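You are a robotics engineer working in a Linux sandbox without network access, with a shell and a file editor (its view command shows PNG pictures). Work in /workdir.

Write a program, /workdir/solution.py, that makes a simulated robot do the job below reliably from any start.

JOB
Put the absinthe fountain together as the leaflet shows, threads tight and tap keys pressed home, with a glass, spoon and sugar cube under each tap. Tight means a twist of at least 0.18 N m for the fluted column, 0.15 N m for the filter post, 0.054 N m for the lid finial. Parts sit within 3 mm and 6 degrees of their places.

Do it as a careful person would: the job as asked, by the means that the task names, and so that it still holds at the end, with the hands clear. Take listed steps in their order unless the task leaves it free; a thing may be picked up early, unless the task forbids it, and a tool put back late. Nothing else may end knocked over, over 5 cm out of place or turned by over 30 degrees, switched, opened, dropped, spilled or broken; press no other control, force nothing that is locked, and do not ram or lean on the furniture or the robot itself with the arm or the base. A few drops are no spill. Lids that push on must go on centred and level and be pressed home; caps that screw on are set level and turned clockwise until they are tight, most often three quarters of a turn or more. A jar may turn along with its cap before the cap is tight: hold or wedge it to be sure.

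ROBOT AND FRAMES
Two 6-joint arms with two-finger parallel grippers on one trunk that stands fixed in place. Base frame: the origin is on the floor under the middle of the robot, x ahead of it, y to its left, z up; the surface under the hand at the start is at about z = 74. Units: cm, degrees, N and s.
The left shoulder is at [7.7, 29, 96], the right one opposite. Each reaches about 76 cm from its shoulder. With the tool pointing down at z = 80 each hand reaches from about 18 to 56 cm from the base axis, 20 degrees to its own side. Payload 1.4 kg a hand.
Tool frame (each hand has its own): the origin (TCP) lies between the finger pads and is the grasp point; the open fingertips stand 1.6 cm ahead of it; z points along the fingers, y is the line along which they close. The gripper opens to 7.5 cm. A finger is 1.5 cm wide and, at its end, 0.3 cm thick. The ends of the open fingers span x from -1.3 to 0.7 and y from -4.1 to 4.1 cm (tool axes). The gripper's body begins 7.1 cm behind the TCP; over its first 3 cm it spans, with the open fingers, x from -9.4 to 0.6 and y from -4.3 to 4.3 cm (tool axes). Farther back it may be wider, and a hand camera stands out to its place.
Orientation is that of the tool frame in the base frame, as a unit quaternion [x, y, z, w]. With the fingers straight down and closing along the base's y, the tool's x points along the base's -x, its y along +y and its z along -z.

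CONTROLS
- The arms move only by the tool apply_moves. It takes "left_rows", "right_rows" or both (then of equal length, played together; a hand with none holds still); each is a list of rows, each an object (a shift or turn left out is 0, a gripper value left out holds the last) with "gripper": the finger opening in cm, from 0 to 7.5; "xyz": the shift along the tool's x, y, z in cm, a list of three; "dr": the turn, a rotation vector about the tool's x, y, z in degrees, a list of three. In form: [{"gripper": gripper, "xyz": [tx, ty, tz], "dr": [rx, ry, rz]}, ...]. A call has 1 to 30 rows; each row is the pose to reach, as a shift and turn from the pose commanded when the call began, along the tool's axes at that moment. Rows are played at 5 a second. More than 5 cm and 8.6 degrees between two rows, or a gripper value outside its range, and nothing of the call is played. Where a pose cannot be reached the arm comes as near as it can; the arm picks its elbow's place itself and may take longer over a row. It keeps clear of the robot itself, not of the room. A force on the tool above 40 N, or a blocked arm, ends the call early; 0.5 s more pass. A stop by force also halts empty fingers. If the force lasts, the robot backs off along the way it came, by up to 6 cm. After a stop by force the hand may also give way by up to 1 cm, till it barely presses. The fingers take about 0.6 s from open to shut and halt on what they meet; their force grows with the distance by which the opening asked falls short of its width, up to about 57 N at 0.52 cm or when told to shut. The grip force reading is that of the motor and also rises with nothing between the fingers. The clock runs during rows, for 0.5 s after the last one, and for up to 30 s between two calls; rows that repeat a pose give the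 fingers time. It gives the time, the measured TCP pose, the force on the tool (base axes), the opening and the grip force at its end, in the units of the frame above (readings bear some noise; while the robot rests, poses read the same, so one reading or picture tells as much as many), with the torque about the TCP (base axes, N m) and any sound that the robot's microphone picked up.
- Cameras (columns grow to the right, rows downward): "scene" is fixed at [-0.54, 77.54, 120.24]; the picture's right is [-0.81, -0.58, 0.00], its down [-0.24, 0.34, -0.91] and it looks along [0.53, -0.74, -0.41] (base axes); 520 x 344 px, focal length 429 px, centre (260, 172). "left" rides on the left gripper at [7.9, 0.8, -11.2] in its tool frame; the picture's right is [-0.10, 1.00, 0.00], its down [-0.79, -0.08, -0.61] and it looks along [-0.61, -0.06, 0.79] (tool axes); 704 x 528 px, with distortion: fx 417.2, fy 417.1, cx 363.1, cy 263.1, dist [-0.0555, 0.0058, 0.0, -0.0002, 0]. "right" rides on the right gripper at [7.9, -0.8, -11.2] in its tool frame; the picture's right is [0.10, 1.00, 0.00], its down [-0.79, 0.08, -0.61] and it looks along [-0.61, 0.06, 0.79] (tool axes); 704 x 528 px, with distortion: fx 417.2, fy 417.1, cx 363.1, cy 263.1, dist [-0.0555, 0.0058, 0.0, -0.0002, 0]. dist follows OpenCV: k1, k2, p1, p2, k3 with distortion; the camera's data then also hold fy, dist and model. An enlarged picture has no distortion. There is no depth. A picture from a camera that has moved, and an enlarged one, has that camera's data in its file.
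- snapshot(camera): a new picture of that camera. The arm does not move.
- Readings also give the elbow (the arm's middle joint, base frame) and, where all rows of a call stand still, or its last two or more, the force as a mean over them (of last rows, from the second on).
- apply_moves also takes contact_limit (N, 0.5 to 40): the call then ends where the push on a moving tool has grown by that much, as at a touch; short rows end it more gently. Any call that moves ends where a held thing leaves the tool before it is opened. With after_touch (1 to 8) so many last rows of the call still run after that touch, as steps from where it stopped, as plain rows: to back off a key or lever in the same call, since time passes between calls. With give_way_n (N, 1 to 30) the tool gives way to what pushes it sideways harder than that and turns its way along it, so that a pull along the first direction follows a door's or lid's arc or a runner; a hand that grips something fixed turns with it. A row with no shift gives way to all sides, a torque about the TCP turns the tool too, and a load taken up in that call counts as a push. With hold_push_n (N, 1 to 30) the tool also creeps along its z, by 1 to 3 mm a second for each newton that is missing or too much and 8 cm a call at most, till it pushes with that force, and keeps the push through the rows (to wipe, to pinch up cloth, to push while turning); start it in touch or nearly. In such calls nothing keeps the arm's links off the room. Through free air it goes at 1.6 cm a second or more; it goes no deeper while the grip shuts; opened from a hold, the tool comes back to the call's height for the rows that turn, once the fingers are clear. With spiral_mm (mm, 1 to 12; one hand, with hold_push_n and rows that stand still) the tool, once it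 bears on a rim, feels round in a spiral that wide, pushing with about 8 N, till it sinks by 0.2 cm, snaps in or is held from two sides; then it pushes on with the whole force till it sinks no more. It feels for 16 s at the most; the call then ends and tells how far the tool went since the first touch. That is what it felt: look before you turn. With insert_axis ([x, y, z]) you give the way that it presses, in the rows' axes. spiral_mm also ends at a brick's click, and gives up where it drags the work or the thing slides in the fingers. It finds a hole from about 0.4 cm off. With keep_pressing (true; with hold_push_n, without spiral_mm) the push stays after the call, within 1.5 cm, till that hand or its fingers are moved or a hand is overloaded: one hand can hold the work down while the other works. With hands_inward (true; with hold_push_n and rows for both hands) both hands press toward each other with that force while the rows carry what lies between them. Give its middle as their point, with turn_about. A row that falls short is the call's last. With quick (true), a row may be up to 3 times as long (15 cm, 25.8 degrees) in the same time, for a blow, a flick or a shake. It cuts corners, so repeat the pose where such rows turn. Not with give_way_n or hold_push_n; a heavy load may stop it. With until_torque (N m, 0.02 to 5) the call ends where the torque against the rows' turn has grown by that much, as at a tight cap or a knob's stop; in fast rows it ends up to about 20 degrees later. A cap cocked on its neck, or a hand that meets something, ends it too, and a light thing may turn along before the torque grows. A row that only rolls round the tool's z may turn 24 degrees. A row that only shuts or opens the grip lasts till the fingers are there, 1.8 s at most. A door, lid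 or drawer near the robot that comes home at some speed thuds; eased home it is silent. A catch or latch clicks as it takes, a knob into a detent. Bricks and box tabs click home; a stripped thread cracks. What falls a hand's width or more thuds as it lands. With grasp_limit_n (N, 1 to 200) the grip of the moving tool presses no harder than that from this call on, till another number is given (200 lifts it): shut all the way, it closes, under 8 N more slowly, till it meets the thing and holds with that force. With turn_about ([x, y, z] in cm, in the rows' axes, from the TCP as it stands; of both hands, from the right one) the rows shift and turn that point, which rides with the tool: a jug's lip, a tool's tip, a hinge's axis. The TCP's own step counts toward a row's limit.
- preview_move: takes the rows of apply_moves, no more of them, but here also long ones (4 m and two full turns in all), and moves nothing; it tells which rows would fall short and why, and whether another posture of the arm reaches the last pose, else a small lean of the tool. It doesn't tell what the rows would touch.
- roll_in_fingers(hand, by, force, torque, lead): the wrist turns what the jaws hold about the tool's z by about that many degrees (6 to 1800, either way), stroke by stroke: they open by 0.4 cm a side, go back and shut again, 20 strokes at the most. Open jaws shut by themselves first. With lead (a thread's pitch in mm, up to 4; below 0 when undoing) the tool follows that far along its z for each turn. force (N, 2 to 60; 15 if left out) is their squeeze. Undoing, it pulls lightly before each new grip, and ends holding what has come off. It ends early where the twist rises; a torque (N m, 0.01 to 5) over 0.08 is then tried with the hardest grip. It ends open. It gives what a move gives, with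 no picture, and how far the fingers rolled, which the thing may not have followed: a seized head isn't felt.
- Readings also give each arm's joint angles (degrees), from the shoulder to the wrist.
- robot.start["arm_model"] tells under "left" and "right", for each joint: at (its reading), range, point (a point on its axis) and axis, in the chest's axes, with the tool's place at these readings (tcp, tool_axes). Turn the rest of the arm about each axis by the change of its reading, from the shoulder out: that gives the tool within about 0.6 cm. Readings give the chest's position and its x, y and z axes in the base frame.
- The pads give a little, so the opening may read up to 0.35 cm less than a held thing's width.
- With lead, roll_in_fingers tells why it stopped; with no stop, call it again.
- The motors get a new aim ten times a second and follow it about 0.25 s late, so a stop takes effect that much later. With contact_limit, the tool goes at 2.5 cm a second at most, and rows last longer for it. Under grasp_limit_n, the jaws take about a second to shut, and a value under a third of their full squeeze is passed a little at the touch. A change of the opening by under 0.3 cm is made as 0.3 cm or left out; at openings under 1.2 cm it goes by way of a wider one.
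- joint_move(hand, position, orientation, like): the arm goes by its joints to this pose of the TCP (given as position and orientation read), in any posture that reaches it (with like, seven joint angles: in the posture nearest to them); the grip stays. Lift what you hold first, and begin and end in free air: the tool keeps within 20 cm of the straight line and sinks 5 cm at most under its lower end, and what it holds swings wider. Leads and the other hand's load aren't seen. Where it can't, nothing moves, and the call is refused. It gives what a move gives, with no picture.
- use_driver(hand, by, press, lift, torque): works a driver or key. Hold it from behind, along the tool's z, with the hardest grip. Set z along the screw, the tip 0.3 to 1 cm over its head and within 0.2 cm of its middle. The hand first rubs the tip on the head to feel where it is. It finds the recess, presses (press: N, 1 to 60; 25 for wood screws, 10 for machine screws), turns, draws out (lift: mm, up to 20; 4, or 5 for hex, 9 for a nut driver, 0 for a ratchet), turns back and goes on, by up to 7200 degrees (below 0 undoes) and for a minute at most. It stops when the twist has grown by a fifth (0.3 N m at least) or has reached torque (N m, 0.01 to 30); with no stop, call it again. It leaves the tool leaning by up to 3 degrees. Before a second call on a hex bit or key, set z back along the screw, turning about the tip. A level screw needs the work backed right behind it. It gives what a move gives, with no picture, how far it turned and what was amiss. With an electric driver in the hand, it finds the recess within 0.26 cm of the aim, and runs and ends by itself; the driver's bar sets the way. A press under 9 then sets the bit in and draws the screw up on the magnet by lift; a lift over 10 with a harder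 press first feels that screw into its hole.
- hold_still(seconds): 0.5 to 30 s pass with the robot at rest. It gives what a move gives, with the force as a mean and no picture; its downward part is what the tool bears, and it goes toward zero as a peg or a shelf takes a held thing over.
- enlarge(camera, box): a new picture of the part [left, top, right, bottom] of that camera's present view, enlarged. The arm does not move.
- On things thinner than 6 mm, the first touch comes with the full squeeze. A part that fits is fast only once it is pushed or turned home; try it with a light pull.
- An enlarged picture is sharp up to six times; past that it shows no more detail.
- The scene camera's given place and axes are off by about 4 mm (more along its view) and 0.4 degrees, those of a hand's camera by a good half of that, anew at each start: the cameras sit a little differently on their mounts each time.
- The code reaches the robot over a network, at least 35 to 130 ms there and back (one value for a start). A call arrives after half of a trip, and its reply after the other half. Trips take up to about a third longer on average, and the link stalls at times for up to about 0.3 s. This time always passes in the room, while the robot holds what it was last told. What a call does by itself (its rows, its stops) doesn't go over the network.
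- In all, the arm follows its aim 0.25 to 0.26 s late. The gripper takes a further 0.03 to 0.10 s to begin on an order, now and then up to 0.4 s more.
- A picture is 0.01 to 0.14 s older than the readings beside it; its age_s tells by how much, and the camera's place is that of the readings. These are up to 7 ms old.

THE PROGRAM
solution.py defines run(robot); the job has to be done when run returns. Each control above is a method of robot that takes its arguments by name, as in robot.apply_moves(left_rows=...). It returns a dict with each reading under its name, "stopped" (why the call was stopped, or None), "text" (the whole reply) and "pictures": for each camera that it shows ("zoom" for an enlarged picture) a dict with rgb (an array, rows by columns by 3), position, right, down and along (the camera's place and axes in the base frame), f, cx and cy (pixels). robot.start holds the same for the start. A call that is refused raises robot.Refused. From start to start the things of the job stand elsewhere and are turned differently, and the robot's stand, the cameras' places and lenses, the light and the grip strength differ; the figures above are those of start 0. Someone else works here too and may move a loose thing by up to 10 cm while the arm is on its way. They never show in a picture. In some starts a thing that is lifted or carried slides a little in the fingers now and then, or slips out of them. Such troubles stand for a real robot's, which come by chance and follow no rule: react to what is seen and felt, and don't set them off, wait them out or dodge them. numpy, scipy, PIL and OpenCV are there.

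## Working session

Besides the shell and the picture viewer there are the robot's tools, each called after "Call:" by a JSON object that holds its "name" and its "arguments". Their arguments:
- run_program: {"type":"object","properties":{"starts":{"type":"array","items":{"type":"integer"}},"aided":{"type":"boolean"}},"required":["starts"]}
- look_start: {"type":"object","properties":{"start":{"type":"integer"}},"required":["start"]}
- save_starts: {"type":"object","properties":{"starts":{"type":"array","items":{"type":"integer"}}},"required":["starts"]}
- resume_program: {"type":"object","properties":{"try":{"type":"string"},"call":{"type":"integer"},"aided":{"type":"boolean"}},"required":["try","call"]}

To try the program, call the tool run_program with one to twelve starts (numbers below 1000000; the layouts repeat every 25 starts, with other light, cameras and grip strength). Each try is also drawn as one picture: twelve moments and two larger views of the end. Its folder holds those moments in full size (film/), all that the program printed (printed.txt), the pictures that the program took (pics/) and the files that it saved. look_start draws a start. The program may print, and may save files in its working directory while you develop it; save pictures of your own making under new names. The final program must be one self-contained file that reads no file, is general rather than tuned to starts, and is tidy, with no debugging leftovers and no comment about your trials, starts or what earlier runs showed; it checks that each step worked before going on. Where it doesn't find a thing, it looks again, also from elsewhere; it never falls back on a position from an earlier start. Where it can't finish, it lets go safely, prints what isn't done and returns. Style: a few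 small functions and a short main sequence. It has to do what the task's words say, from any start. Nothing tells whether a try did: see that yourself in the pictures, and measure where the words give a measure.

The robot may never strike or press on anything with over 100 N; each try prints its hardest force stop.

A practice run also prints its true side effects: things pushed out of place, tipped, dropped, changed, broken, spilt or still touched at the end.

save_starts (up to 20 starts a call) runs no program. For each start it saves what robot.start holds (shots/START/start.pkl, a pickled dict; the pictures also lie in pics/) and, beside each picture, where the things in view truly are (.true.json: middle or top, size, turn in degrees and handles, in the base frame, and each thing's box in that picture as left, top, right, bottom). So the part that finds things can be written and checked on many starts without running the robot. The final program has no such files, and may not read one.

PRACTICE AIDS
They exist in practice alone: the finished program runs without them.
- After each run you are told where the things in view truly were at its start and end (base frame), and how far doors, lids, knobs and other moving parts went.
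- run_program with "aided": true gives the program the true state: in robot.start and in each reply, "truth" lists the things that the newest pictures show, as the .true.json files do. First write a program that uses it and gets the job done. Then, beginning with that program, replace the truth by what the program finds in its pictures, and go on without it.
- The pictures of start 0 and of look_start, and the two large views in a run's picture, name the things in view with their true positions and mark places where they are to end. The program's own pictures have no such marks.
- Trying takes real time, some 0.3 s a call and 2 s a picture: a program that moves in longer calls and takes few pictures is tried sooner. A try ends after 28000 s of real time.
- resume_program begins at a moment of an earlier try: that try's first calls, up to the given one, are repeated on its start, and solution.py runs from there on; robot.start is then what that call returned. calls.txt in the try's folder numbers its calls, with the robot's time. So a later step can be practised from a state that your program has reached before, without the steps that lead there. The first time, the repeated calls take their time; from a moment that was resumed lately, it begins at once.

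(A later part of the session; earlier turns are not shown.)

```bash
cd /workdir && cat src/f_motion.py src/g_world.py
```

```text
# ---------------------------------------------------------------- moving the arms

STIFFNESS = np.radians([80, 78, 80, 11, 10, 10])  # N m per degree
DEAD_BAND = np.array([0.12, 0.4, 0.22, 0.17, 0.18, 0.19])
SLAB, TRUNK = box((-20, 16), (-45, 45), (78.5, 85.6), 50), box((-20, 5), (-14, 14), (70, 160), 50)
UNSEEN = thinned(box((17, 90), (-60, 60), (TABLE, TABLE + 20), 50).surface(2.5), 2)
MOUNT = Shape(bulk=[rod((0, 0, -10), (0, 0, 4), 4.6)], step=1.5)
WIDE = 7.5


def camera_pose(data):
    T = pose(data["position"])
    T[:3, :3] = Rotation.from_matrix(np.c_[data["right"], data["down"], data["along"]]).as_matrix()
    return T


class Arm:
    """One arm. Its methods take true poses and joint angles, and make up for the arm's errors."""

    def __init__(self, world, name, side):
        self.world, self.name, self.side = world, name, side
        start, belief = world.robot.start, world.belief
        self.origin = pose((6, 30 * side, 96))
        self.shoulder = Body(belief, "shoulder", self.origin, [0.5, 0.8, 0.5, 1.2, 0.8, 0.6])
        self.tool = Joints(belief, side, self.shoulder)
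        self.held, self.hold, self.bias, self.squeeze = None, None, np.zeros(6), 200
        self.sense(start)
        self.command = self.tool.read
        mount = inv(self.origin @ forward(side, self.command)) @ camera_pose(start["pictures"][name])
        self.camera = Body(belief, name, mount, [0.25, 0.25, 0.25, 0.12, 0.12, 0.12], self.tool)

    @property
    def other(self):
        return next(arm for arm in self.world.arms if arm is not self)

    def sense(self, reply):
        q = np.delete(reply[self.name + "_joint angles"], 2)
        miss = reply[self.name + "_position"] - (self.origin @ forward(self.side, q))[:3, 3]
        q = q + np.degrees(np.linalg.pinv(levers(self.side, q).T) @ miss)
        self.opening = reply[self.name + "_grip_width"]
        self.tool.sense(q, -self.torques(q, 0))
        self.state = q, self.opening

    def torques(self, q, push):
        """The joint torques that bear the held thing and push down with that force."""
        if self.held is None:
            return levers(self.side, q) @ UP * -push / 100
        centre = apply(self.held.local, self.held.shape.middle)
        return levers(self.side, q, centre) @ UP * (WEIGHTS.get(self.held.kind, 0) - push) / 100

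    def postures(self, poses):
        return inverse(self.side, inv(self.shoulder.pose) @ poses)

    def solve(self, T):
        """The joint angles for a tool pose, or None if it is out of reach."""
        q = self.postures(T)
        return q if self.slack(q) > 0 else None

    def slack(self, q):
        """How many degrees are left to the nearest joint limit or singular posture."""
        q = q - self.tool.offsets
        return np.nan_to_num(np.minimum(q - LIMITS[:, 0], LIMITS[:, 1] - q).min(-1), nan=-99)

    def pose_at(self, q):
        return self.shoulder.pose @ forward(self.side, q)

    def bodywork(self, q=None):
        """The arm's shapes, and where they are now or in another posture."""
        frames = self.shoulder.pose @ (self.tool.frames if q is None else links(self.side, q))
        T = frames[-1] @ HOME_TOOL
        return ([(FINGERS[s], T @ pose((0, s * self.opening / 2, 0))) for s in (1, -1)] + [(PALM, T), (STALK, T)]
                + [(shape, frames[k]) for k, shape in LINKS.items()])

    def play(self, commands, opening=None, **options):
        """Sends joint commands as rows, with more rows between those that lie far apart."""
        rows, last = [], self.command
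        for q in commands:
            step = untwist(inv(forward(self.side, last)) @ forward(self.side, q))
            rows += list(np.linspace(last, q, int(max(norm(step[:3]) / 7.5, norm(step[3:]) / 4.4)) + 2)[1:])
            last = q
        grip = {} if opening is None else {"gripper": float(np.clip(opening, 0, WIDE))}
        for chunk in np.array_split(rows, (len(rows) + 29) // 30):
            steps = [untwist(inv(forward(self.side, self.command)) @ forward(self.side, q)) for q in chunk]
            reply = self.world.robot.apply_moves(
                **{self.name + "_rows": [{"xyz": list(s[3:]), "dr": list(s[:3]), **grip} for s in steps]}, **options)
            for arm in self.world.arms:
                arm.sense(reply)
            why, short = reply["stopped"], "out of reach" in reply["text"]
            self.command = self.tool.read if why or short else chunk[-1]
            if short and abs(self.command - chunk[-1]).max() > 8:
                why = "the arm fell short"
            if why and "left the tool" in why:
                raise Lost(self.held, "a thing slipped from the fingers")
            if why:
                raise (Resisted if "torque grew" in why else Failed)(why)
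        return reply

    def follow(self, path, push=0, opening=None, grip_first=False, **options):
        """Goes through true joint angles. The commands lead by the joints' friction and by the load."""
        commands, last, lead = [self.command] * grip_first, self.tool.angles, np.zeros(6)
        for q, force in zip(path, np.broadcast_to(push, len(path))):
            lead, last = np.clip(lead + (q - last) * 2.5, -DEAD_BAND, DEAD_BAND), q
            commands.append(self.tool.reading_for(q) + lead + self.bias + self.torques(q, force) / STIFFNESS)
        return self.play(commands, opening, **options)

    def line(self, start, goal, step=1.0):
        """Joint angles along the straight way between two poses, or None."""
        turn, shift = turn_of(inv(start) @ goal), goal[:3, 3] - start[:3, 3]
        n = int(max(norm(shift), norm(turn) / 4) / step) + 1
        path = [self.solve(moved(start @ pose(turn=turn * t), start[:3, 3] + shift * t)) for t in np.arange(1, n + 1) / n]
        return None if any(q is None for q in path) else path

    def slide(self, goal, step=1.0, push=0, **options):
        """Goes straight to a pose nearby."""
        path = self.line(self.tool.pose, goal, step)
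        if path is None:
            raise Failed("a place is out of reach")
        return self.follow(path + path[-1:], push, **options)

    def glide(self, goal, step=1.0):
        """Goes straight to a pose in free air."""
        self.slide(goal, step)
        self.trim(self.solve(goal))

    def trim(self, wanted):
        """Learns from what a move in free air has left over."""
        error = wanted - self.tool.angles
        self.bias = np.clip(self.bias + error - 0.7 * np.clip(error, -0.3, 0.3), -5, 5)

    def settle(self, goal, point=(0, 0, 0), near=0.07, tries=5):
        """Corrects the pose in free air till a point of the tool is where it should be."""
        for _ in range(tries):
            miss = apply(goal, point) - apply(self.tool.pose, point)
            if norm(miss * (1, 1, 0.5)) < near and norm(turn_of(inv(goal) @ self.tool.pose)) < 0.7:
                return
            self.glide(goal)

    def grip(self, opening, squeeze=None, rows=2):
        self.squeeze = squeeze or self.squeeze
        return self.play([self.command] * rows, opening, grasp_limit_n=self.squeeze)

    def soar(self):
        """Takes the hand as high as it gets on a straight way."""
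        ways = [path for _, path, _ in Space(self).exits(self.tool.pose, self.tool.angles, 4, self.opening)]
        self.follow(max(ways, key=lambda path: self.pose_at(path[-1])[2, 3]))

    def travel(self, goal, opening=None, speed=4.0):
        """Goes to a pose by a way that keeps clear of everything."""
        space = Space(self, opening)
        out, rest = space.route(goal, speed)
        if out and len(space.openings) > 1:
            self.follow(out)
            out = []
        self.follow(out + rest + rest[-1:], opening=opening)
        self.trim(rest[-1])


class Space:
    """What one arm has to keep clear of: the things, and the other arm in some postures (None: as it stands)."""

    def __init__(self, arm, opening=None, touching=(), postures=(None,), ignoring=()):
        self.arm = arm
        things = [t for t in arm.world.things if t is not arm.held and t not in ignoring]
        other = [apply(T, shape.cloud) for q in postures for shape, T in arm.other.bodywork(q)]
        other += [apply(a.shoulder.pose, MOUNT.cloud) for a in arm.world.arms] + [UNSEEN] * arm.world.wary
        self.trees = [cKDTree(np.concatenate([apply(t.pose, t.shape.cloud) for t in things if t not in spared] + other),
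                              balanced_tree=False, compact_nodes=False) for spared in (touching, ())]
        self.openings = [arm.opening] + ([] if opening is None or abs(opening - arm.opening) < 0.3 else [opening])
        self.load = np.zeros((0, 4))
        if arm.held:
            self.load = np.pad(apply(arm.held.local, thinned(arm.held.shape.cloud, 0.6)), ((0, 0), (0, 1)))

    def room(self, q, openings=None):
        """The least distance to anything, up to 5 cm. The fingers and their load may meet what they are to touch."""
        arm = self.arm
        frames = arm.shoulder.pose @ links(arm.side, q)
        T, widths = frames[-1] @ HOME_TOOL, openings or self.openings
        if arm.held and arm.held.kind == "glass" and lean(T @ arm.held.local) > 25:
            return -1
        fingers = np.concatenate([(FINGER_BALLS + (0, w / 2, 0, 0)) * (1, s, 1, 1) for w in widths for s in (1, -1)])
        room = min(5.0, 0.3 + 5 * (apply(T, fingers[:, :3])[:, 2].min() - TABLE))
        if T[0, 3] < 38 and T[2, 3] < 100:  # the robot guards its own stand by the readings
            hand, read = np.r_[fingers, PALM_BALLS], arm.origin @ forward(arm.side, q - arm.tool.offsets)
            room = min(room, SLAB.gap(apply(read, hand[:, :3])).min() - 0.7)
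        groups = [(T, fingers), (T, self.load)], [(T, PALM_BALLS)] + [(frames[k], b) for k, b in LINK_BALLS.items()]
        for tree, group, table in zip(self.trees, groups, (TABLE - 1.2, TABLE)):
            points = np.concatenate([apply(T, b[:, :3]) for T, b in group])
            gaps = np.min([tree.query(points, eps=0.15, distance_upper_bound=max(room, 0) + 1)[0], SLAB.gap(points) + 0.5,
                           TRUNK.gap(points), points[:, 2] - table], 0)
            room = min(room, (gaps - np.concatenate([b[:, 3] for _, b in group])).min())
        return room

    def walk(self, way, length, need, speed, openings=None):
        """Steps along a way (a function from 0..1 to joint angles), slowly where it is narrow; None if blocked."""
        path, t, step = [], 0.0, 0.5
        while t < 1:
            t = min(1.0, t + step / max(length, 0.01))
            q = way(t)
            room = -1 if q is None else self.room(q, openings)
            if room < need:
                return None
            path.append(q)
            step = np.clip(0.8 * room, 0.6, min(speed, step + 0.25 * speed, 0.7 + 0.5 * length * (1 - t)))
        return path

    def exits(self, T, q, speed, opening):
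        """Straight ways out from a pose, each as (cost, path, room at its end)."""
        room = self.room(q, [opening])
        out = [(0, [q], self.room(q))]
        back, level = -T[:3, 2], unit(-T[:3, 2] * (1, 1, 0) + 0.2 * T[:3, 0] * (1, 1, 0))
        shifts = [(UP * h, 0) for h in (3, 7, 12, 19)] + [(d * v, 0) for d in (5, 10) for v in (back, level)]
        for shift, tilt in shifts + [(UP * 10, 14), (UP * 10, 26), (UP * 7 + level * 7, 0)] if out[0][2] < 5 else []:
            turn = np.cross(UP, level) * tilt
            path = self.walk(lambda t: self.arm.solve(moved(pose(turn=t * turn) @ T, T[:3, 3] + t * shift)), norm(shift),
                             min(room - 0.25, 1) if room > 0.55 else room - 0.15, speed, [opening])
            if path:
                out.append((norm(shift) + tilt / 4, [q] + path, self.room(path[-1])))
        if max(end for _, _, end in out) < 0.7:
            path = self.walk(lambda t: q + 0.3 * t * (HOME_ANGLES - q), 12, room - 0.15, speed, [opening])
            out += [(12, [q] + path, self.room(path[-1]))] if path else []
        return out

    def sweep(self, stops, need, speed):
        """The way through some postures with all joints turning evenly, or None."""
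        path = []
        for a, b in zip(stops, stops[1:]):
            if min(self.room(a + (b - a) * t) for t in (0.5, 0.25, 0.75)) < need:
                return None
        for a, b in zip(stops, stops[1:]):
            poses = [forward(self.arm.side, q) for q in np.linspace(a, b, 5)]
            steps = [untwist(inv(x) @ y) for x, y in zip(poses, poses[1:])]
            length = 4 * max(max(norm(s[3:]), norm(s[:3]) / 1.9) for s in steps)
            part = self.walk(lambda t: a + (b - a) * t, length, need, speed)
            if part is None:
                return None
            path += part
        return path

    def detour(self, starts, ends, need, speed):
        """Lets ways branch out from two sets of postures till they meet. Gives the stops from a start to an end."""
        trees = [[q] for q in starts], [[q] for q in ends]
        for n in range(300):
            mine, theirs = trees[n % 2], trees[1 - n % 2]
            way = mine[int(len(mine) * RNG.random() ** 0.6)]
            T, swing = self.arm.pose_at(way[-1]), pose(turn=RNG.normal(0, (7, 7, 18)))
            q = self.arm.solve(moved(swing @ T, T[:3, 3] + RNG.normal((-3, 0, 2), 6)))
            if q is not None and self.room(q) > need and self.sweep([way[-1], q], need, speed):
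                mine.append(way + [q])
                for other in sorted(theirs, key=lambda other: norm(other[-1] - q))[:2]:
                    if self.sweep([q, other[-1]], need, speed):
                        stops = (way + [q] + other[::-1])[::-1 if n % 2 else 1]
                        for k in range(len(stops) - 2, 0, -1):
                            if self.sweep([stops[k - 1], stops[k + 1]], need, speed):
                                del stops[k]
                        return stops

    def route(self, goal, speed):
        """The way out from where the arm is, and the rest of the way to a pose."""
        arm, end = self.arm, self.arm.solve(goal)
        if end is None or self.room(end, self.openings[-1:]) < 0.1:
            raise Failed("a place is out of reach")
        exits = (self.exits(arm.tool.pose, arm.tool.angles, speed, self.openings[0]),
                 self.exits(goal, end, speed, self.openings[-1]))
        for need in (2.0, 1.2, 0.7):
            outs, homes = ({tuple(path[-1]): (cost, path) for cost, path, room in side if room >= need} for side in exits)
            pairs = sorted(itertools.product(outs, homes), key=lambda pair: outs[pair[0]][0] + homes[pair[1]][0])
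            stops = next((pair for pair in np.array(pairs) if self.sweep(pair, need, speed)), None)
            if pairs and stops is None:
                stops = self.detour(np.array(list(outs)), np.array(list(homes)), need, speed)
            between = stops is not None and self.sweep(stops, need - 0.3, speed)
            if between:
                return outs[tuple(stops[0])][1][1:], between + homes[tuple(stops[-1])][1][-2::-1]
        raise Failed("found no free way")


# ---------------------------------------------------------------- the robot's picture of the world

WEIGHTS = {"foot": 1.8, "column": 1.8, "knop": 0.2, "crosspiece": 1.7, "bowl": 2.0, "post": 0.7, "lid": 1.1, "finial": 0.5,
           "key": 0.2, "saucer": 0.8, "glass": 1.3, "spoon": 0.2}
# Tool poses (x, y, z, yaw, pitch, roll) from which the left hand's camera covers its half of the table.
SURVEY = [(44, 4, 100, 0, 70, 25), (28, -4, 100, -60, 80, -25), (20, 4, 100, 30, 90, 0), (36, 14, 106, -10, 58, -15),
          (44, 28, 100, 0, 60, 25), (48, 28, 104, -30, 70, -25), (44, 28, 100, 60, 80, -25), (36, 28, 100, 60, 88, -25),
          (20, 36, 100, -30, 80, 0), (32, 44, 100, -75, 88, -25)]
PARKED = (24, 42, 103, 20, 78, 0)
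SEEN = 0.33  # the least score of a convincing fit


def mirrored(side, x, y, z, yaw, pitch, roll):
    return aimed((x, side * y, z), side * yaw, pitch, side * roll)


def lookouts(arm, point, slopes, distances):
    """Tool poses in reach from which the hand's camera looks at a point."""
    poses = []
    for yaw, slope, far in itertools.product(range(-120, 121, 15), slopes, distances):
        T = aimed((0, 0, 0), yaw, slope + 24)
        poses.append(moved(T, point - far * aimed(point, yaw, slope)[:3, 2] - (T @ arm.camera.local)[:3, 3]))
    return np.array(poses)[arm.slack(arm.postures(np.array(poses))) > 2]


def sight(camera, T, point, solids):
    """How well a camera at T would see the room round a point, past some solids; and in which direction it would look."""
    (column, row), spots = camera.lens.project(apply(inv(T), point)), point + circle(1.2, n=8)[:-1]
    hidden = np.any([shape.hides(apply(inv(X), spots), apply(inv(X), T[:3, 3])) for shape, X in solids], 0)
    ray = point - T[:3, 3]
    return (1 - hidden.mean()) * (30 / norm(ray)) ** 0.4 * (40 < column < 660 and 40 < row < 260), unit(ray)


class World:
    """The arms, the cameras and the things on the table."""

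    def __init__(self, robot):
        self.robot, self.belief, self.things, self.wary = robot, Filter(), [], False
        self.arms = [Arm(self, "left", 1), Arm(self, "right", -1)]
        self.scene = Body(self.belief, "scene", camera_pose(robot.start["pictures"]["scene"]), [0.4] * 5 + [0.6])
        for camera in [self.scene] + [arm.camera for arm in self.arms]:
            camera.lens = Picture(robot.start["pictures"][camera.kind], camera)

    def take(self, camera, box=None):
        """A new picture, enlarged if a box is given."""
        reply = self.robot.enlarge(camera=camera.kind, box=box) if box else self.robot.snapshot(camera=camera.kind)
        picture = Picture(next(iter(reply["pictures"].values())), camera)
        picture.postures = [arm.state for arm in self.arms]
        return picture

    def wake(self):
        """Lifts the hands from where they start, and shuts them."""
        for arm in self.arms:
            arm.follow(np.linspace(arm.tool.angles, arm.tool.angles - (0, 11, 0, 0, 0, 0), 4), opening=0)

    def park(self, arm):
        goal = mirrored(arm.side, *PARKED)
        if norm(untwist(inv(goal) @ arm.tool.pose)) > 4:
            arm.travel(goal, None if arm.held else 0)

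    @contextlib.contextmanager
    def aloft(self):
        """Keeps the hands above all things, while their places are in doubt."""
        for arm in sorted(self.arms, key=lambda a: a.side * a.tool.pose[1, 3]):
            arm.soar()
            self.park(arm)
        self.wary = True
        try:
            yield
        finally:
            self.wary = False

    def survey(self, jitter=0):
        """Pictures of the whole table from both hands."""
        pictures = []
        for arm in self.arms:
            self.park(arm.other)
            for view in SURVEY:
                with contextlib.suppress(Failed):
                    arm.travel(mirrored(arm.side, *(view + jitter * RNG.normal(0, (2, 2, 0.5, 6, 2, 6)))))
                    pictures.append(self.take(arm.camera))
        return pictures

    def circle_round(self, thing, point, count):
        """Takes the hands to places from which they look at a point from different sides. Yields each one's camera."""
        solids, views, chosen = [(t.shape, t.pose) for t in self.things if t is not thing], [], []
        for arm in self.arms:
            space = Space(arm, postures=())
            for T in lookouts(arm, point, (15, 28, 40, 52, 64), (32, 40, 48, 56)):
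                if space.room(arm.solve(T)) > 2:
                    worth, ray = sight(arm.camera, T @ arm.camera.local, point, solids)
                    views.append([worth * (0.1 - ray[2]) ** 2 * RNG.uniform(0.8, 1), ray, arm, T])
        for _ in range(count if views else 0):
            _, ray, arm, T = max(views, key=lambda view: view[0])
            chosen.append((arm, T))
            for view in views:
                view[0] *= min(1, 1.5 * norm(view[1] - ray))
        for arm, T in sorted(chosen, key=lambda view: (view[0].side, view[1][1, 3])):
            with contextlib.suppress(Failed):
                self.park(arm.other)
                arm.travel(T, 0)
                yield arm.camera

    def blockers(self, camera, thing=None):
        """What may hide something from a camera, in its axes."""
        back = inv(camera.pose)
        solids = [(t.shape, t.pose) for t in self.things if t is not thing]
        for arm in self.arms:
            solids += arm.bodywork()[:3 if arm.camera is camera else None]
        return [(shape, back @ T) for shape, T in solids]

    def measure(self, picture, thing, least=SEEN, shape=None):
        """Fits a thing in a picture and, if that is convincing, corrects the estimates. Gives the fit."""
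        T, H = self.belief.relative(thing, picture.camera)
        cov = H @ self.belief.cov @ H.T
        fit = Fit(picture, shape or thing.shape, T, cov, self.blockers(picture.camera, thing))
        fit.used = fit.score > least
        if fit.used:
            self.belief.update(H, fit.weight, fit.pull)
        return fit

    def shown(self, camera, points):
        """Where some points are in a camera's view; those outside it or hidden by an arm are left out."""
        seen = apply(inv(camera.pose), points)
        keep = camera.lens.inside(camera.lens.project(seen)) & (seen[:, 2] > 3)
        for shape, T in self.blockers(camera)[len(self.things):]:
            keep[keep] = ~shape.hides(apply(inv(T), seen[keep]), inv(T)[:3, 3])
        return camera.lens.project(seen[keep]), seen[keep, 2]

    def close_up(self, camera, focus, margin=0.8):
        """An enlarged picture of the room round some points, or None if the camera sees too few of them."""
        (pixels, depths), size = self.shown(camera, focus), camera.lens.size
        if len(pixels) > 0.2 * len(focus):
            share = np.clip(((np.ptp(pixels, axis=0) + 2 * margin * camera.lens.f / depths.mean()) / size).max(), 0.14, 1)
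            corner = np.clip((pixels.min(0) + pixels.max(0) - share * size) / 2, 0, size * (1 - share))
            return self.take(camera, [int(v) for v in np.r_[corner, corner + share * size]])

    def look(self, cameras, things, focus):
        """Measures things in enlarged pictures. Gives each thing's best score."""
        scores = dict.fromkeys(things, 0.0)
        for picture in filter(None, (self.close_up(camera, focus) for camera in cameras)):
            for thing in things:
                scores[thing] = max(scores[thing], self.measure(picture, thing).score)
        return scores

    def recall(self, postures):
        """Lets the arms' models stand as they stood for an earlier picture."""
        for arm, (read, opening) in zip(self.arms, postures):
            arm.tool.sense(read)
            arm.opening = opening

    def place(self, picture):
        """Notes where a picture was taken from, and which of it the arms leave free."""
        self.recall(picture.postures)
        picture.pose, picture.free = picture.camera.pose, np.ones(picture.size[::-1], np.uint8)
        for arm in self.arms:
            for shape, T in arm.bodywork()[:3 if arm.camera is picture.camera else None]:
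                for solid in shape.solids:
                    corners = apply(inv(picture.pose) @ T, solid.hull.points)
                    if corners[:, 2].min() > 0.5:
                        outline = cv2.convexHull(picture.project(corners).astype(np.int32))
                        cv2.fillConvexPoly(picture.free, outline, 0)
        picture.free = cv2.erode(picture.free, np.ones((13, 13)), borderValue=0)
```

```bash
cd /workdir && cat src/h_find.py
```

```text
# ---------------------------------------------------------------- finding the things

CELL = 0.2
AREA = np.array([[12.0, -62.0], [90.0, 56.0]])


def table_grid(area, cell, z):
    """The middles of the cells that cover an area of the table, at a height over it."""
    x, y = np.meshgrid(*(np.arange(a, b, cell) for a, b in area.T), indexing="ij")
    return np.stack([x, y, np.full_like(x, TABLE + z)], -1)


def sample(picture, image, points):
    """An image's values where points of the room show in the picture, and whether they show there."""
    seen = apply(inv(picture.pose), points)
    at = picture.project(seen).astype(np.float32)
    shown = (seen[..., 2] > 3) & (cv2.remap(picture.free, at, None, cv2.INTER_NEAREST) > 0)
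    return cv2.remap(image, at, None, cv2.INTER_LINEAR), shown


def largest(mask):
    count, labels, stats, _ = cv2.connectedComponentsWithStats(mask.astype(np.uint8))
    return labels == (1 + np.argmax(stats[1:, cv2.CC_STAT_AREA]) if count > 1 else -1)


def marble(picture):
    """The largest green patch."""
    r, g, b = cv2.blur(picture.rgb, (3, 3)).astype(np.float32).transpose(2, 0, 1) + 4
    green = ((g > 1.1 * r) & (g > 1.04 * b) & (g * g > 1.22 * r * b)).astype(np.uint8)
    patch = largest(cv2.morphologyEx(green, cv2.MORPH_OPEN, np.ones((5, 5))))
    out = np.zeros(green.shape, np.float32)
    if patch.sum() > 1500:
        cv2.fillConvexPoly(out, cv2.convexHull(np.argwhere(patch)[:, ::-1]), 1)
    return out


def find_plinth(world, pictures):
    """Finds the plinth by its colour, and lets its outline give a first idea of the arms' errors."""
    cells, masks = table_grid(AREA, 1, 1.6), [marble(p) for p in pictures]
    green, shown = np.swapaxes([sample(p, m, cells) for p, m in zip(pictures, masks)], 0, 1)
    share = (green * shown).sum(0) / (shown.sum(0) + 2)
    patch = cells[largest(share > 0.45 * share.max())][:, :2]
    if len(patch) < 100:
        raise Failed("found no plinth")
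    yaw = heading(np.linalg.eigh(np.cov(patch.T))[1][:, 1])
    plinth = Body(world.belief, "plinth", pose((*patch.mean(0), TABLE), (0, 0, yaw % 180)), [0, 0, 6, 3, 3, 0])
    outline = Shape(box((-15, 15), (-5.5, 5.5), (0, 1.6), 0.5, sharp=False), step=2)
    for picture, mask in sorted(zip(pictures, masks), key=lambda x: -x[1].sum() * x[0].pose[2, 3] ** 2):
        if mask.any():
            world.recall(picture.postures)
            picture.find_slopes(mask, 2)
            world.measure(picture, plinth, shape=outline, least=0.25)
            picture.slopes = None
    return plinth


def edge_field(image):
    """How clear an edge is at each place, as a vector at twice its normal's angle."""
    gx, gy = (cv2.Sobel(image, cv2.CV_32F, *d) for d in ((0, 1), (1, 0)))
    xx, yy, xy = (np.einsum("ijk,ijk->ij", a, b) for a, b in ((gx, gx), (gy, gy), (gx, gy)))
    return np.dstack([xx - yy, 2 * xy]) / (xx + yy + 0.25)[..., None]


def ramp(value, low, high):
    return np.clip((value - low) / (high - low), 0, 1)


def rest_pose(kind, tilt=0, height=0):
    """A thing tilted by that much, with its middle over the origin and its lowest point at that height."""
    T = pose(turn=(tilt, 0, 0))
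    middle = apply(T, SHAPES[kind].middle) * bool(tilt)
    return pose((-middle[0], -middle[1], height - apply(T, SHAPES[kind].cloud)[:, 2].min())) @ T


class TopView:
    """What several pictures agree on, as seen from above at some height over the table."""

    LEVELS = np.array([0.2, 0.8, 1.4, 2.0, 3.0, 4.2, 9.0, 10.5, 12.4])

    def __init__(self, pictures, area):
        self.pictures, self.area, self.layers = pictures, area, {}
        self.cells = table_grid(area, CELL, 0)[..., :2]
        self.images = [cv2.GaussianBlur(np.log(p.rgb + np.float32(25)), (0, 0), 0.8) - p.camera.grey for p in pictures]
        r, g, b = self.gather(0.9, lambda image: image).transpose(2, 0, 1)
        self.colours = {"warm": ramp(g - b, 0.06, 0.22) * ramp(r - g, 0.5, 0.3) * ramp(r - g, -0.05, 0.04),
                        "green": ramp(g - r, 0.1, 0.4), "red": ramp(r - g, 0.3, 0.6),
                        "white": ramp(np.minimum(r, b) - 0.5 * abs(r - b), 0.05, 0.3),
                        "grey": ramp(abs(g) / 5 + abs(r - g) + abs(g - b), 0.16, 0.1)}

    def gather(self, z, feature):
        """The weighted mean over the pictures of some feature of their views of a level plane."""
        cells = table_grid(self.area, CELL, z)
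        total = np.zeros_like(feature(np.zeros(cells.shape, np.float32)))
        weights = np.full(cells.shape[:2], 0.2, np.float32)
        for picture, image in zip(self.pictures, self.images):
            eye = picture.pose[:3, 3]
            part = tuple(slice(*np.clip((eye[k] + np.array([-52, 52]) - self.area[0, k]) / CELL, 0, None).astype(int))
                         for k in (0, 1))
            if min(cells[part].shape[:2]) > 2:
                values, shown = sample(picture, image, cells[part])
                far = np.linalg.norm(cells[part] - eye, axis=-1)
                weight = np.float32(shown * np.minimum(1, 42 / far) ** 2 * ramp((eye[2] - TABLE - z) / far, 0.35, 0.65))
                total[part] += feature(values) * weight[..., None]
                weights[part] += weight
        return total / weights[..., None]

    def table(self):
        """The cells in the rectangle round the bare table top."""
        bare = largest(cv2.erode(self.colours["grey"], np.ones((5, 5))) > 0.3)
        return np.outer(*(cv2.dilate(np.uint8(bare.any(k)), np.ones((21, 1))) for k in (1, 0))) > 0

    def edges(self, z):
        level = self.LEVELS[np.argmin(abs(self.LEVELS - z))]
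        if level not in self.layers:
            self.layers[level] = cv2.split(cv2.GaussianBlur(self.gather(level, edge_field), (0, 0), 0.6))
        return self.layers[level]

    def match(self, shape, rest, colour, yaws):
        """For each cell: how well the shape fits there, and at which yaw."""
        points, runs = shape.edges(apply(inv(rest), 500 * UP))
        points, runs = apply(rest, points), runs @ rest[:3, :3].T
        level = (abs(runs[:, 2]) < 0.5) & (abs(points[:, 2:] - self.LEVELS).min(1) < 0.45)
        some = RNG.permutation(np.flatnonzero(level))[:90]
        inner, outer = footprint(apply(rest, shape.cloud))
        best, turn = np.full(self.cells.shape[:2], -9, np.float32), np.zeros(self.cells.shape[:2])
        for yaw in yaws:
            score = np.zeros_like(best)
            for point, run in zip(apply(spin(yaw), points[some]), runs[some]):
                angle = np.radians(2 * (heading(run) + yaw + 90))
                for field, share in zip(self.edges(point[2]), (np.cos(angle), np.sin(angle))):
                    add_shifted(score, field, point, share / len(some))
            for group, sign in ((inner, 0.5), (outer, -0.5)) if colour else ():
                for point in apply(spin(yaw), group):
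                    add_shifted(score, self.colours[colour], point, sign / len(group))
            turn[score > best] = yaw
            best = np.maximum(best, score)
        return best, turn


def add_shifted(total, field, offset, share):
    """Adds to each cell a share of the field's value at that offset from it."""
    steps = [int(round(d / CELL)) for d in offset[:2]]
    here, there = (tuple(slice(max(0, s * d), max(0, n + min(0, s * d))) for d, n in zip(steps, total.shape)) for s in (-1, 1))
    total[here] += np.float32(share) * field[there]


def footprint(cloud):
    """Some points of the table under a cloud's low part, and some just beside it."""
    cloud = cloud[cloud[:, 2] < 5, :2]
    spots = RNG.uniform(cloud.min(0) - 1.2, cloud.max(0) + 1.2, (1500, 2))
    gaps, spots = cKDTree(cloud).query(spots)[0], np.pad(spots, ((0, 0), (0, 1)))
    return spots[gaps < 0.2][:30], spots[(gaps > 0.55) & (gaps < 1.2)][:30]


# How each kind of thing looks from above: its colour, its yaws, and the tilts and heights at which it rests.
LOOKS = {
    "plinth": ("green", range(30, 151, 2), [(0, 0)]),
    "leaflet": ("white", range(-24, 25, 3), [(0, 0)]), "rack": ("warm", range(0, 360, 6), [(0, 0)]),
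    "rest": (None, [], []), "stand": (None, [], []), "spoon": (None, range(0, 360, 5), [(0, 1.5), (0, 0)]),
    "crosspiece": (None, range(0, 180, 3), [(0, 0)]), "gasket": ("red", [0], [(0, 1.4), (0, 0)]),
    "knop": ("green", [0], [(0, 0)]), "sugar": ("white", range(0, 90, 15), [(0, 0)]),
    "bowl": (None, [0], [(0, 0)]), "glass": (None, [0], [(0, 0)]), "saucer": (None, [0], [(0, 0)]),
    "lid": (None, [0], [(0, 0)]), "foot": (None, [0], [(0, 0)]), "post": ("warm", range(0, 360, 10), [(91, 0)]),
    "finial": ("warm", range(0, 360, 20), [(103, 0)]), "key": ("warm", range(0, 360, 15), [(104, 0)]),
    "column": (None, range(0, 360, 6), [(0, 1.8), (0, 0), (90, 0), (90, 1.4)]),
}
# The things, in the order in which they are sought. Those in one group look alike.
GROUPS = [["leaflet"], ["rack"], ["spoon"] * 2, ["rest"], ["gasket"], ["stand"], ["knop"], ["crosspiece"], ["post"], ["bowl"],
          ["saucer"] * 2, ["sugar"] * 2, ["glass"] * 2, ["finial", "key", "key"], ["foot"], ["lid"], ["column"]]
# Things that are also sought by another that they lie on or under.
HINTS = {"rest": ("spoon", [(0, 2.7, -1.5), (0, -2.7, -1.5)]), "stand": ("gasket", [(0, 0, -1.4)]),
         "column": ("rack", [(7.3, 0, 1.8), (-7.3, 0, 1.8)])}
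LOOSE = np.array([0.5, 0.5, 8, 0.5, 0.5, 0.05])


def spread_of(T):
    """How uncertain a resting thing's pose is, when it has just been found."""
    return LOOSE + (lean(T) > 30) * np.array([3, 3, 3, 0, 0, 0.08])


def lineage(thing):
    """A thing and all that it rides on."""
    return [thing] + (lineage(thing.parent) if thing.parent else [])


def points_of(thing):
    return apply(thing.pose, thing.shape.cloud[::len(thing.shape.cloud) // 150 + 1])


def best_views(pictures, shape, T, count):
    """The pictures that show most of a shape from nearest by."""
    points = apply(T, shape.cloud[::len(shape.cloud) // 40 + 1])
    worth = {p: sample(p, p.free, points[None])[1].mean() ** 2 / norm(p.pose[:3, 3] - points.mean(0)) for p in pictures}
    return [p for p in sorted(pictures, key=worth.get, reverse=True)[:count] if worth[p] > 0.4 * max(worth.values())]


def likeness(pictures, shape, T, others):
    """How well a shape at about T, among other things, fits the pictures."""
    A = adjoint(pose(shape.middle) @ moved(inv(T), 0))
    cov, scores = A @ np.diag(np.square(spread_of(T) * 0.7)) @ A.T, []
    for p in best_views(pictures, shape, T, 3):
        blockers = [(t.shape, inv(p.pose) @ t.pose) for t in others]
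        scores.append(Fit(p, shape, inv(p.pose) @ T, cov, blockers, rounds=2).score)
    return sum(scores) / (len(scores) + 0.2)


def candidates(view, kind, allowed, count):
    """The likeliest poses of a kind of thing, each with its score."""
    (colour, yaws, rests), out = LOOKS[kind], []
    for tilt, height in rests:
        rest = rest_pose(kind, tilt, height)
        scores, turns = view.match(SHAPES[kind], rest, colour, [0] if kind == "column" and not tilt else yaws)
        scores[~allowed] = -9
        least = 0.55 * scores.max()
        for rank in range(count + 1):
            cell = np.unravel_index(np.argmax(scores), scores.shape)
            if scores[cell] < least and rank >= count:
                break
            for yaw in range(0, 360, 30) if kind in ("key", "finial") else [0]:
                out.append((scores[cell], pose((*view.cells[cell], TABLE), (0, 0, turns[cell] + yaw)) @ rest))
            scores[np.linalg.norm(view.cells - view.cells[cell], axis=-1) < 2.5] = -9
    return out


def free_cells(view, things):
    """The cells that none of the things stands on."""
    taken = np.zeros(view.cells.shape[:2], np.uint8)
    for thing in things:
        points = apply(thing.pose, thing.shape.cloud)
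        outline = cv2.convexHull(((points[:, 1::-1] - view.area[0, ::-1]) / CELL).astype(np.int32))
        cv2.fillConvexPoly(taken, outline, 1)
    return cv2.dilate(taken, np.ones((3, 3))) == 0


def seek(world, view, kinds, allowed, lost=None):
    """The likely places of some things, as (kind, pose, likeness): the best first, and no two at one spot."""
    others = [t for t in world.things if lost not in lineage(t) and t.kind != {"spoon": "rest", "gasket": "stand"}.get(kinds[0])]
    allowed = allowed & free_cells(view, others)
    options = [(score, kind, T) for kind in set(kinds) for score, T in candidates(view, kind, allowed, len(kinds))]
    clue, offsets = HINTS.get(kinds[0], (None, []))
    options += [(0.2, kinds[0], t.pose @ pose(p)) for t in world.things if t.kind == clue for p in offsets]
    rated = [(likeness(view.pictures, SHAPES[kind], T, others), score, kind, T) for score, kind, T in options]
    spots, wanted = [], list(kinds) * (3 if lost else 1)
    for fit, score, kind, T in sorted(rated, key=lambda x: -x[0] - 0.5 * x[1]):
        middle = apply(T, SHAPES[kind].middle)
        if kind in wanted and all(norm(middle - spot) > 2 for spot in spots):
            wanted.remove(kind)
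            spots.append(middle)
            yield kind, T, fit


def refine(world, pictures, things, count=5):
    """Measures things in the pictures that show them best."""
    views = {thing: best_views(pictures, thing.shape, thing.pose, count) for thing in things}
    for picture in pictures:
        world.recall(picture.postures)
        for thing in things:
            if picture in views[thing]:
                world.measure(picture, thing, 0.4)
    world.recall([arm.state for arm in world.arms])


def table_top(things):
    """The part of the table that the things stand on."""
    spots = np.concatenate([apply(t.pose, t.shape.cloud[::9]) * (1, 1, 0) for t in things])
    return Hull(np.r_[spots, spots + 200 * UP], 50)


def take_stock(world, pictures):
    """Finds all the things in the survey's pictures, and by them the errors of the arms and cameras."""
    for picture in pictures:
        world.place(picture)
    plinth = world.plinth = find_plinth(world, pictures)
    world.things.append(plinth)
    refine(world, pictures, [plinth], len(pictures))
    cells = table_grid(plinth.position[:2] + [[-20], [20]], 1, 0)
    for picture in pictures:
        world.place(picture)
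    for arm in world.arms:
        samples = [sample(p, p.rgb, cells) for p in pictures if p.camera is arm.camera]
        arm.camera.grey = np.log(np.median(np.concatenate([rgb[shown] for rgb, shown in samples]), 0) + 25).astype(np.float32)
    view = TopView(pictures, AREA)
    table = view.table()
    for kinds in GROUPS:
        allowed = table & (view.cells[..., 0] > plinth.position[0]) if kinds == ["leaflet"] else table
        for kind, T, fit in list(seek(world, view, kinds, allowed)):
            thing = Body(world.belief, kind, T, np.zeros(6))
            thing.put(None, T, spread_of(T))
            thing.doubtful = fit < 0.36
            world.things.append(thing)
    refine(world, pictures, world.things[1:])
    world.top = table_top(world.things)
    world.look([world.scene], [plinth], points_of(plinth))


def is_there(world, thing):
    """Whether a thing is seen to be where it is believed to be, in enlarged pictures from two new sides."""
    cameras = world.circle_round(thing, apply(thing.pose, thing.shape.middle), 2)
    scores = [world.look([camera], [thing], points_of(thing))[thing] for camera in cameras]
    return max(scores, default=0) > SEEN + 0.07 * (not thing.shape.clear)


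def find_again(world, thing):
    """Looks for a thing round the place where it was last known, then all over the table."""
    if thing.parent and is_there(world, thing):
        return
    spot = ground(thing.shape, thing.pose)[:3, 3]
    room = np.concatenate([spot + circle(r, z, n=12) for r in (5, 12) for z in (0, thing.shape.middle[2] * 2)])
    for near in (True, False, False):
        pictures = (list(filter(None, (world.close_up(camera, room) for camera in world.circle_round(thing, spot, 5))))
                    if near else world.survey(1))
        for picture in pictures:
            world.place(picture)
        view = TopView(pictures, spot[:2] + np.array([[-1], [1]]) * (13 + thing.shape.radius) if near else AREA)
        for _, T, _ in seek(world, view, [thing.kind], near or view.table(), thing):
            thing.put(None, T, spread_of(T))
            refine(world, pictures, [thing])
            if is_there(world, thing):
                return
    raise Failed(f"can't find the {thing.kind}")
```

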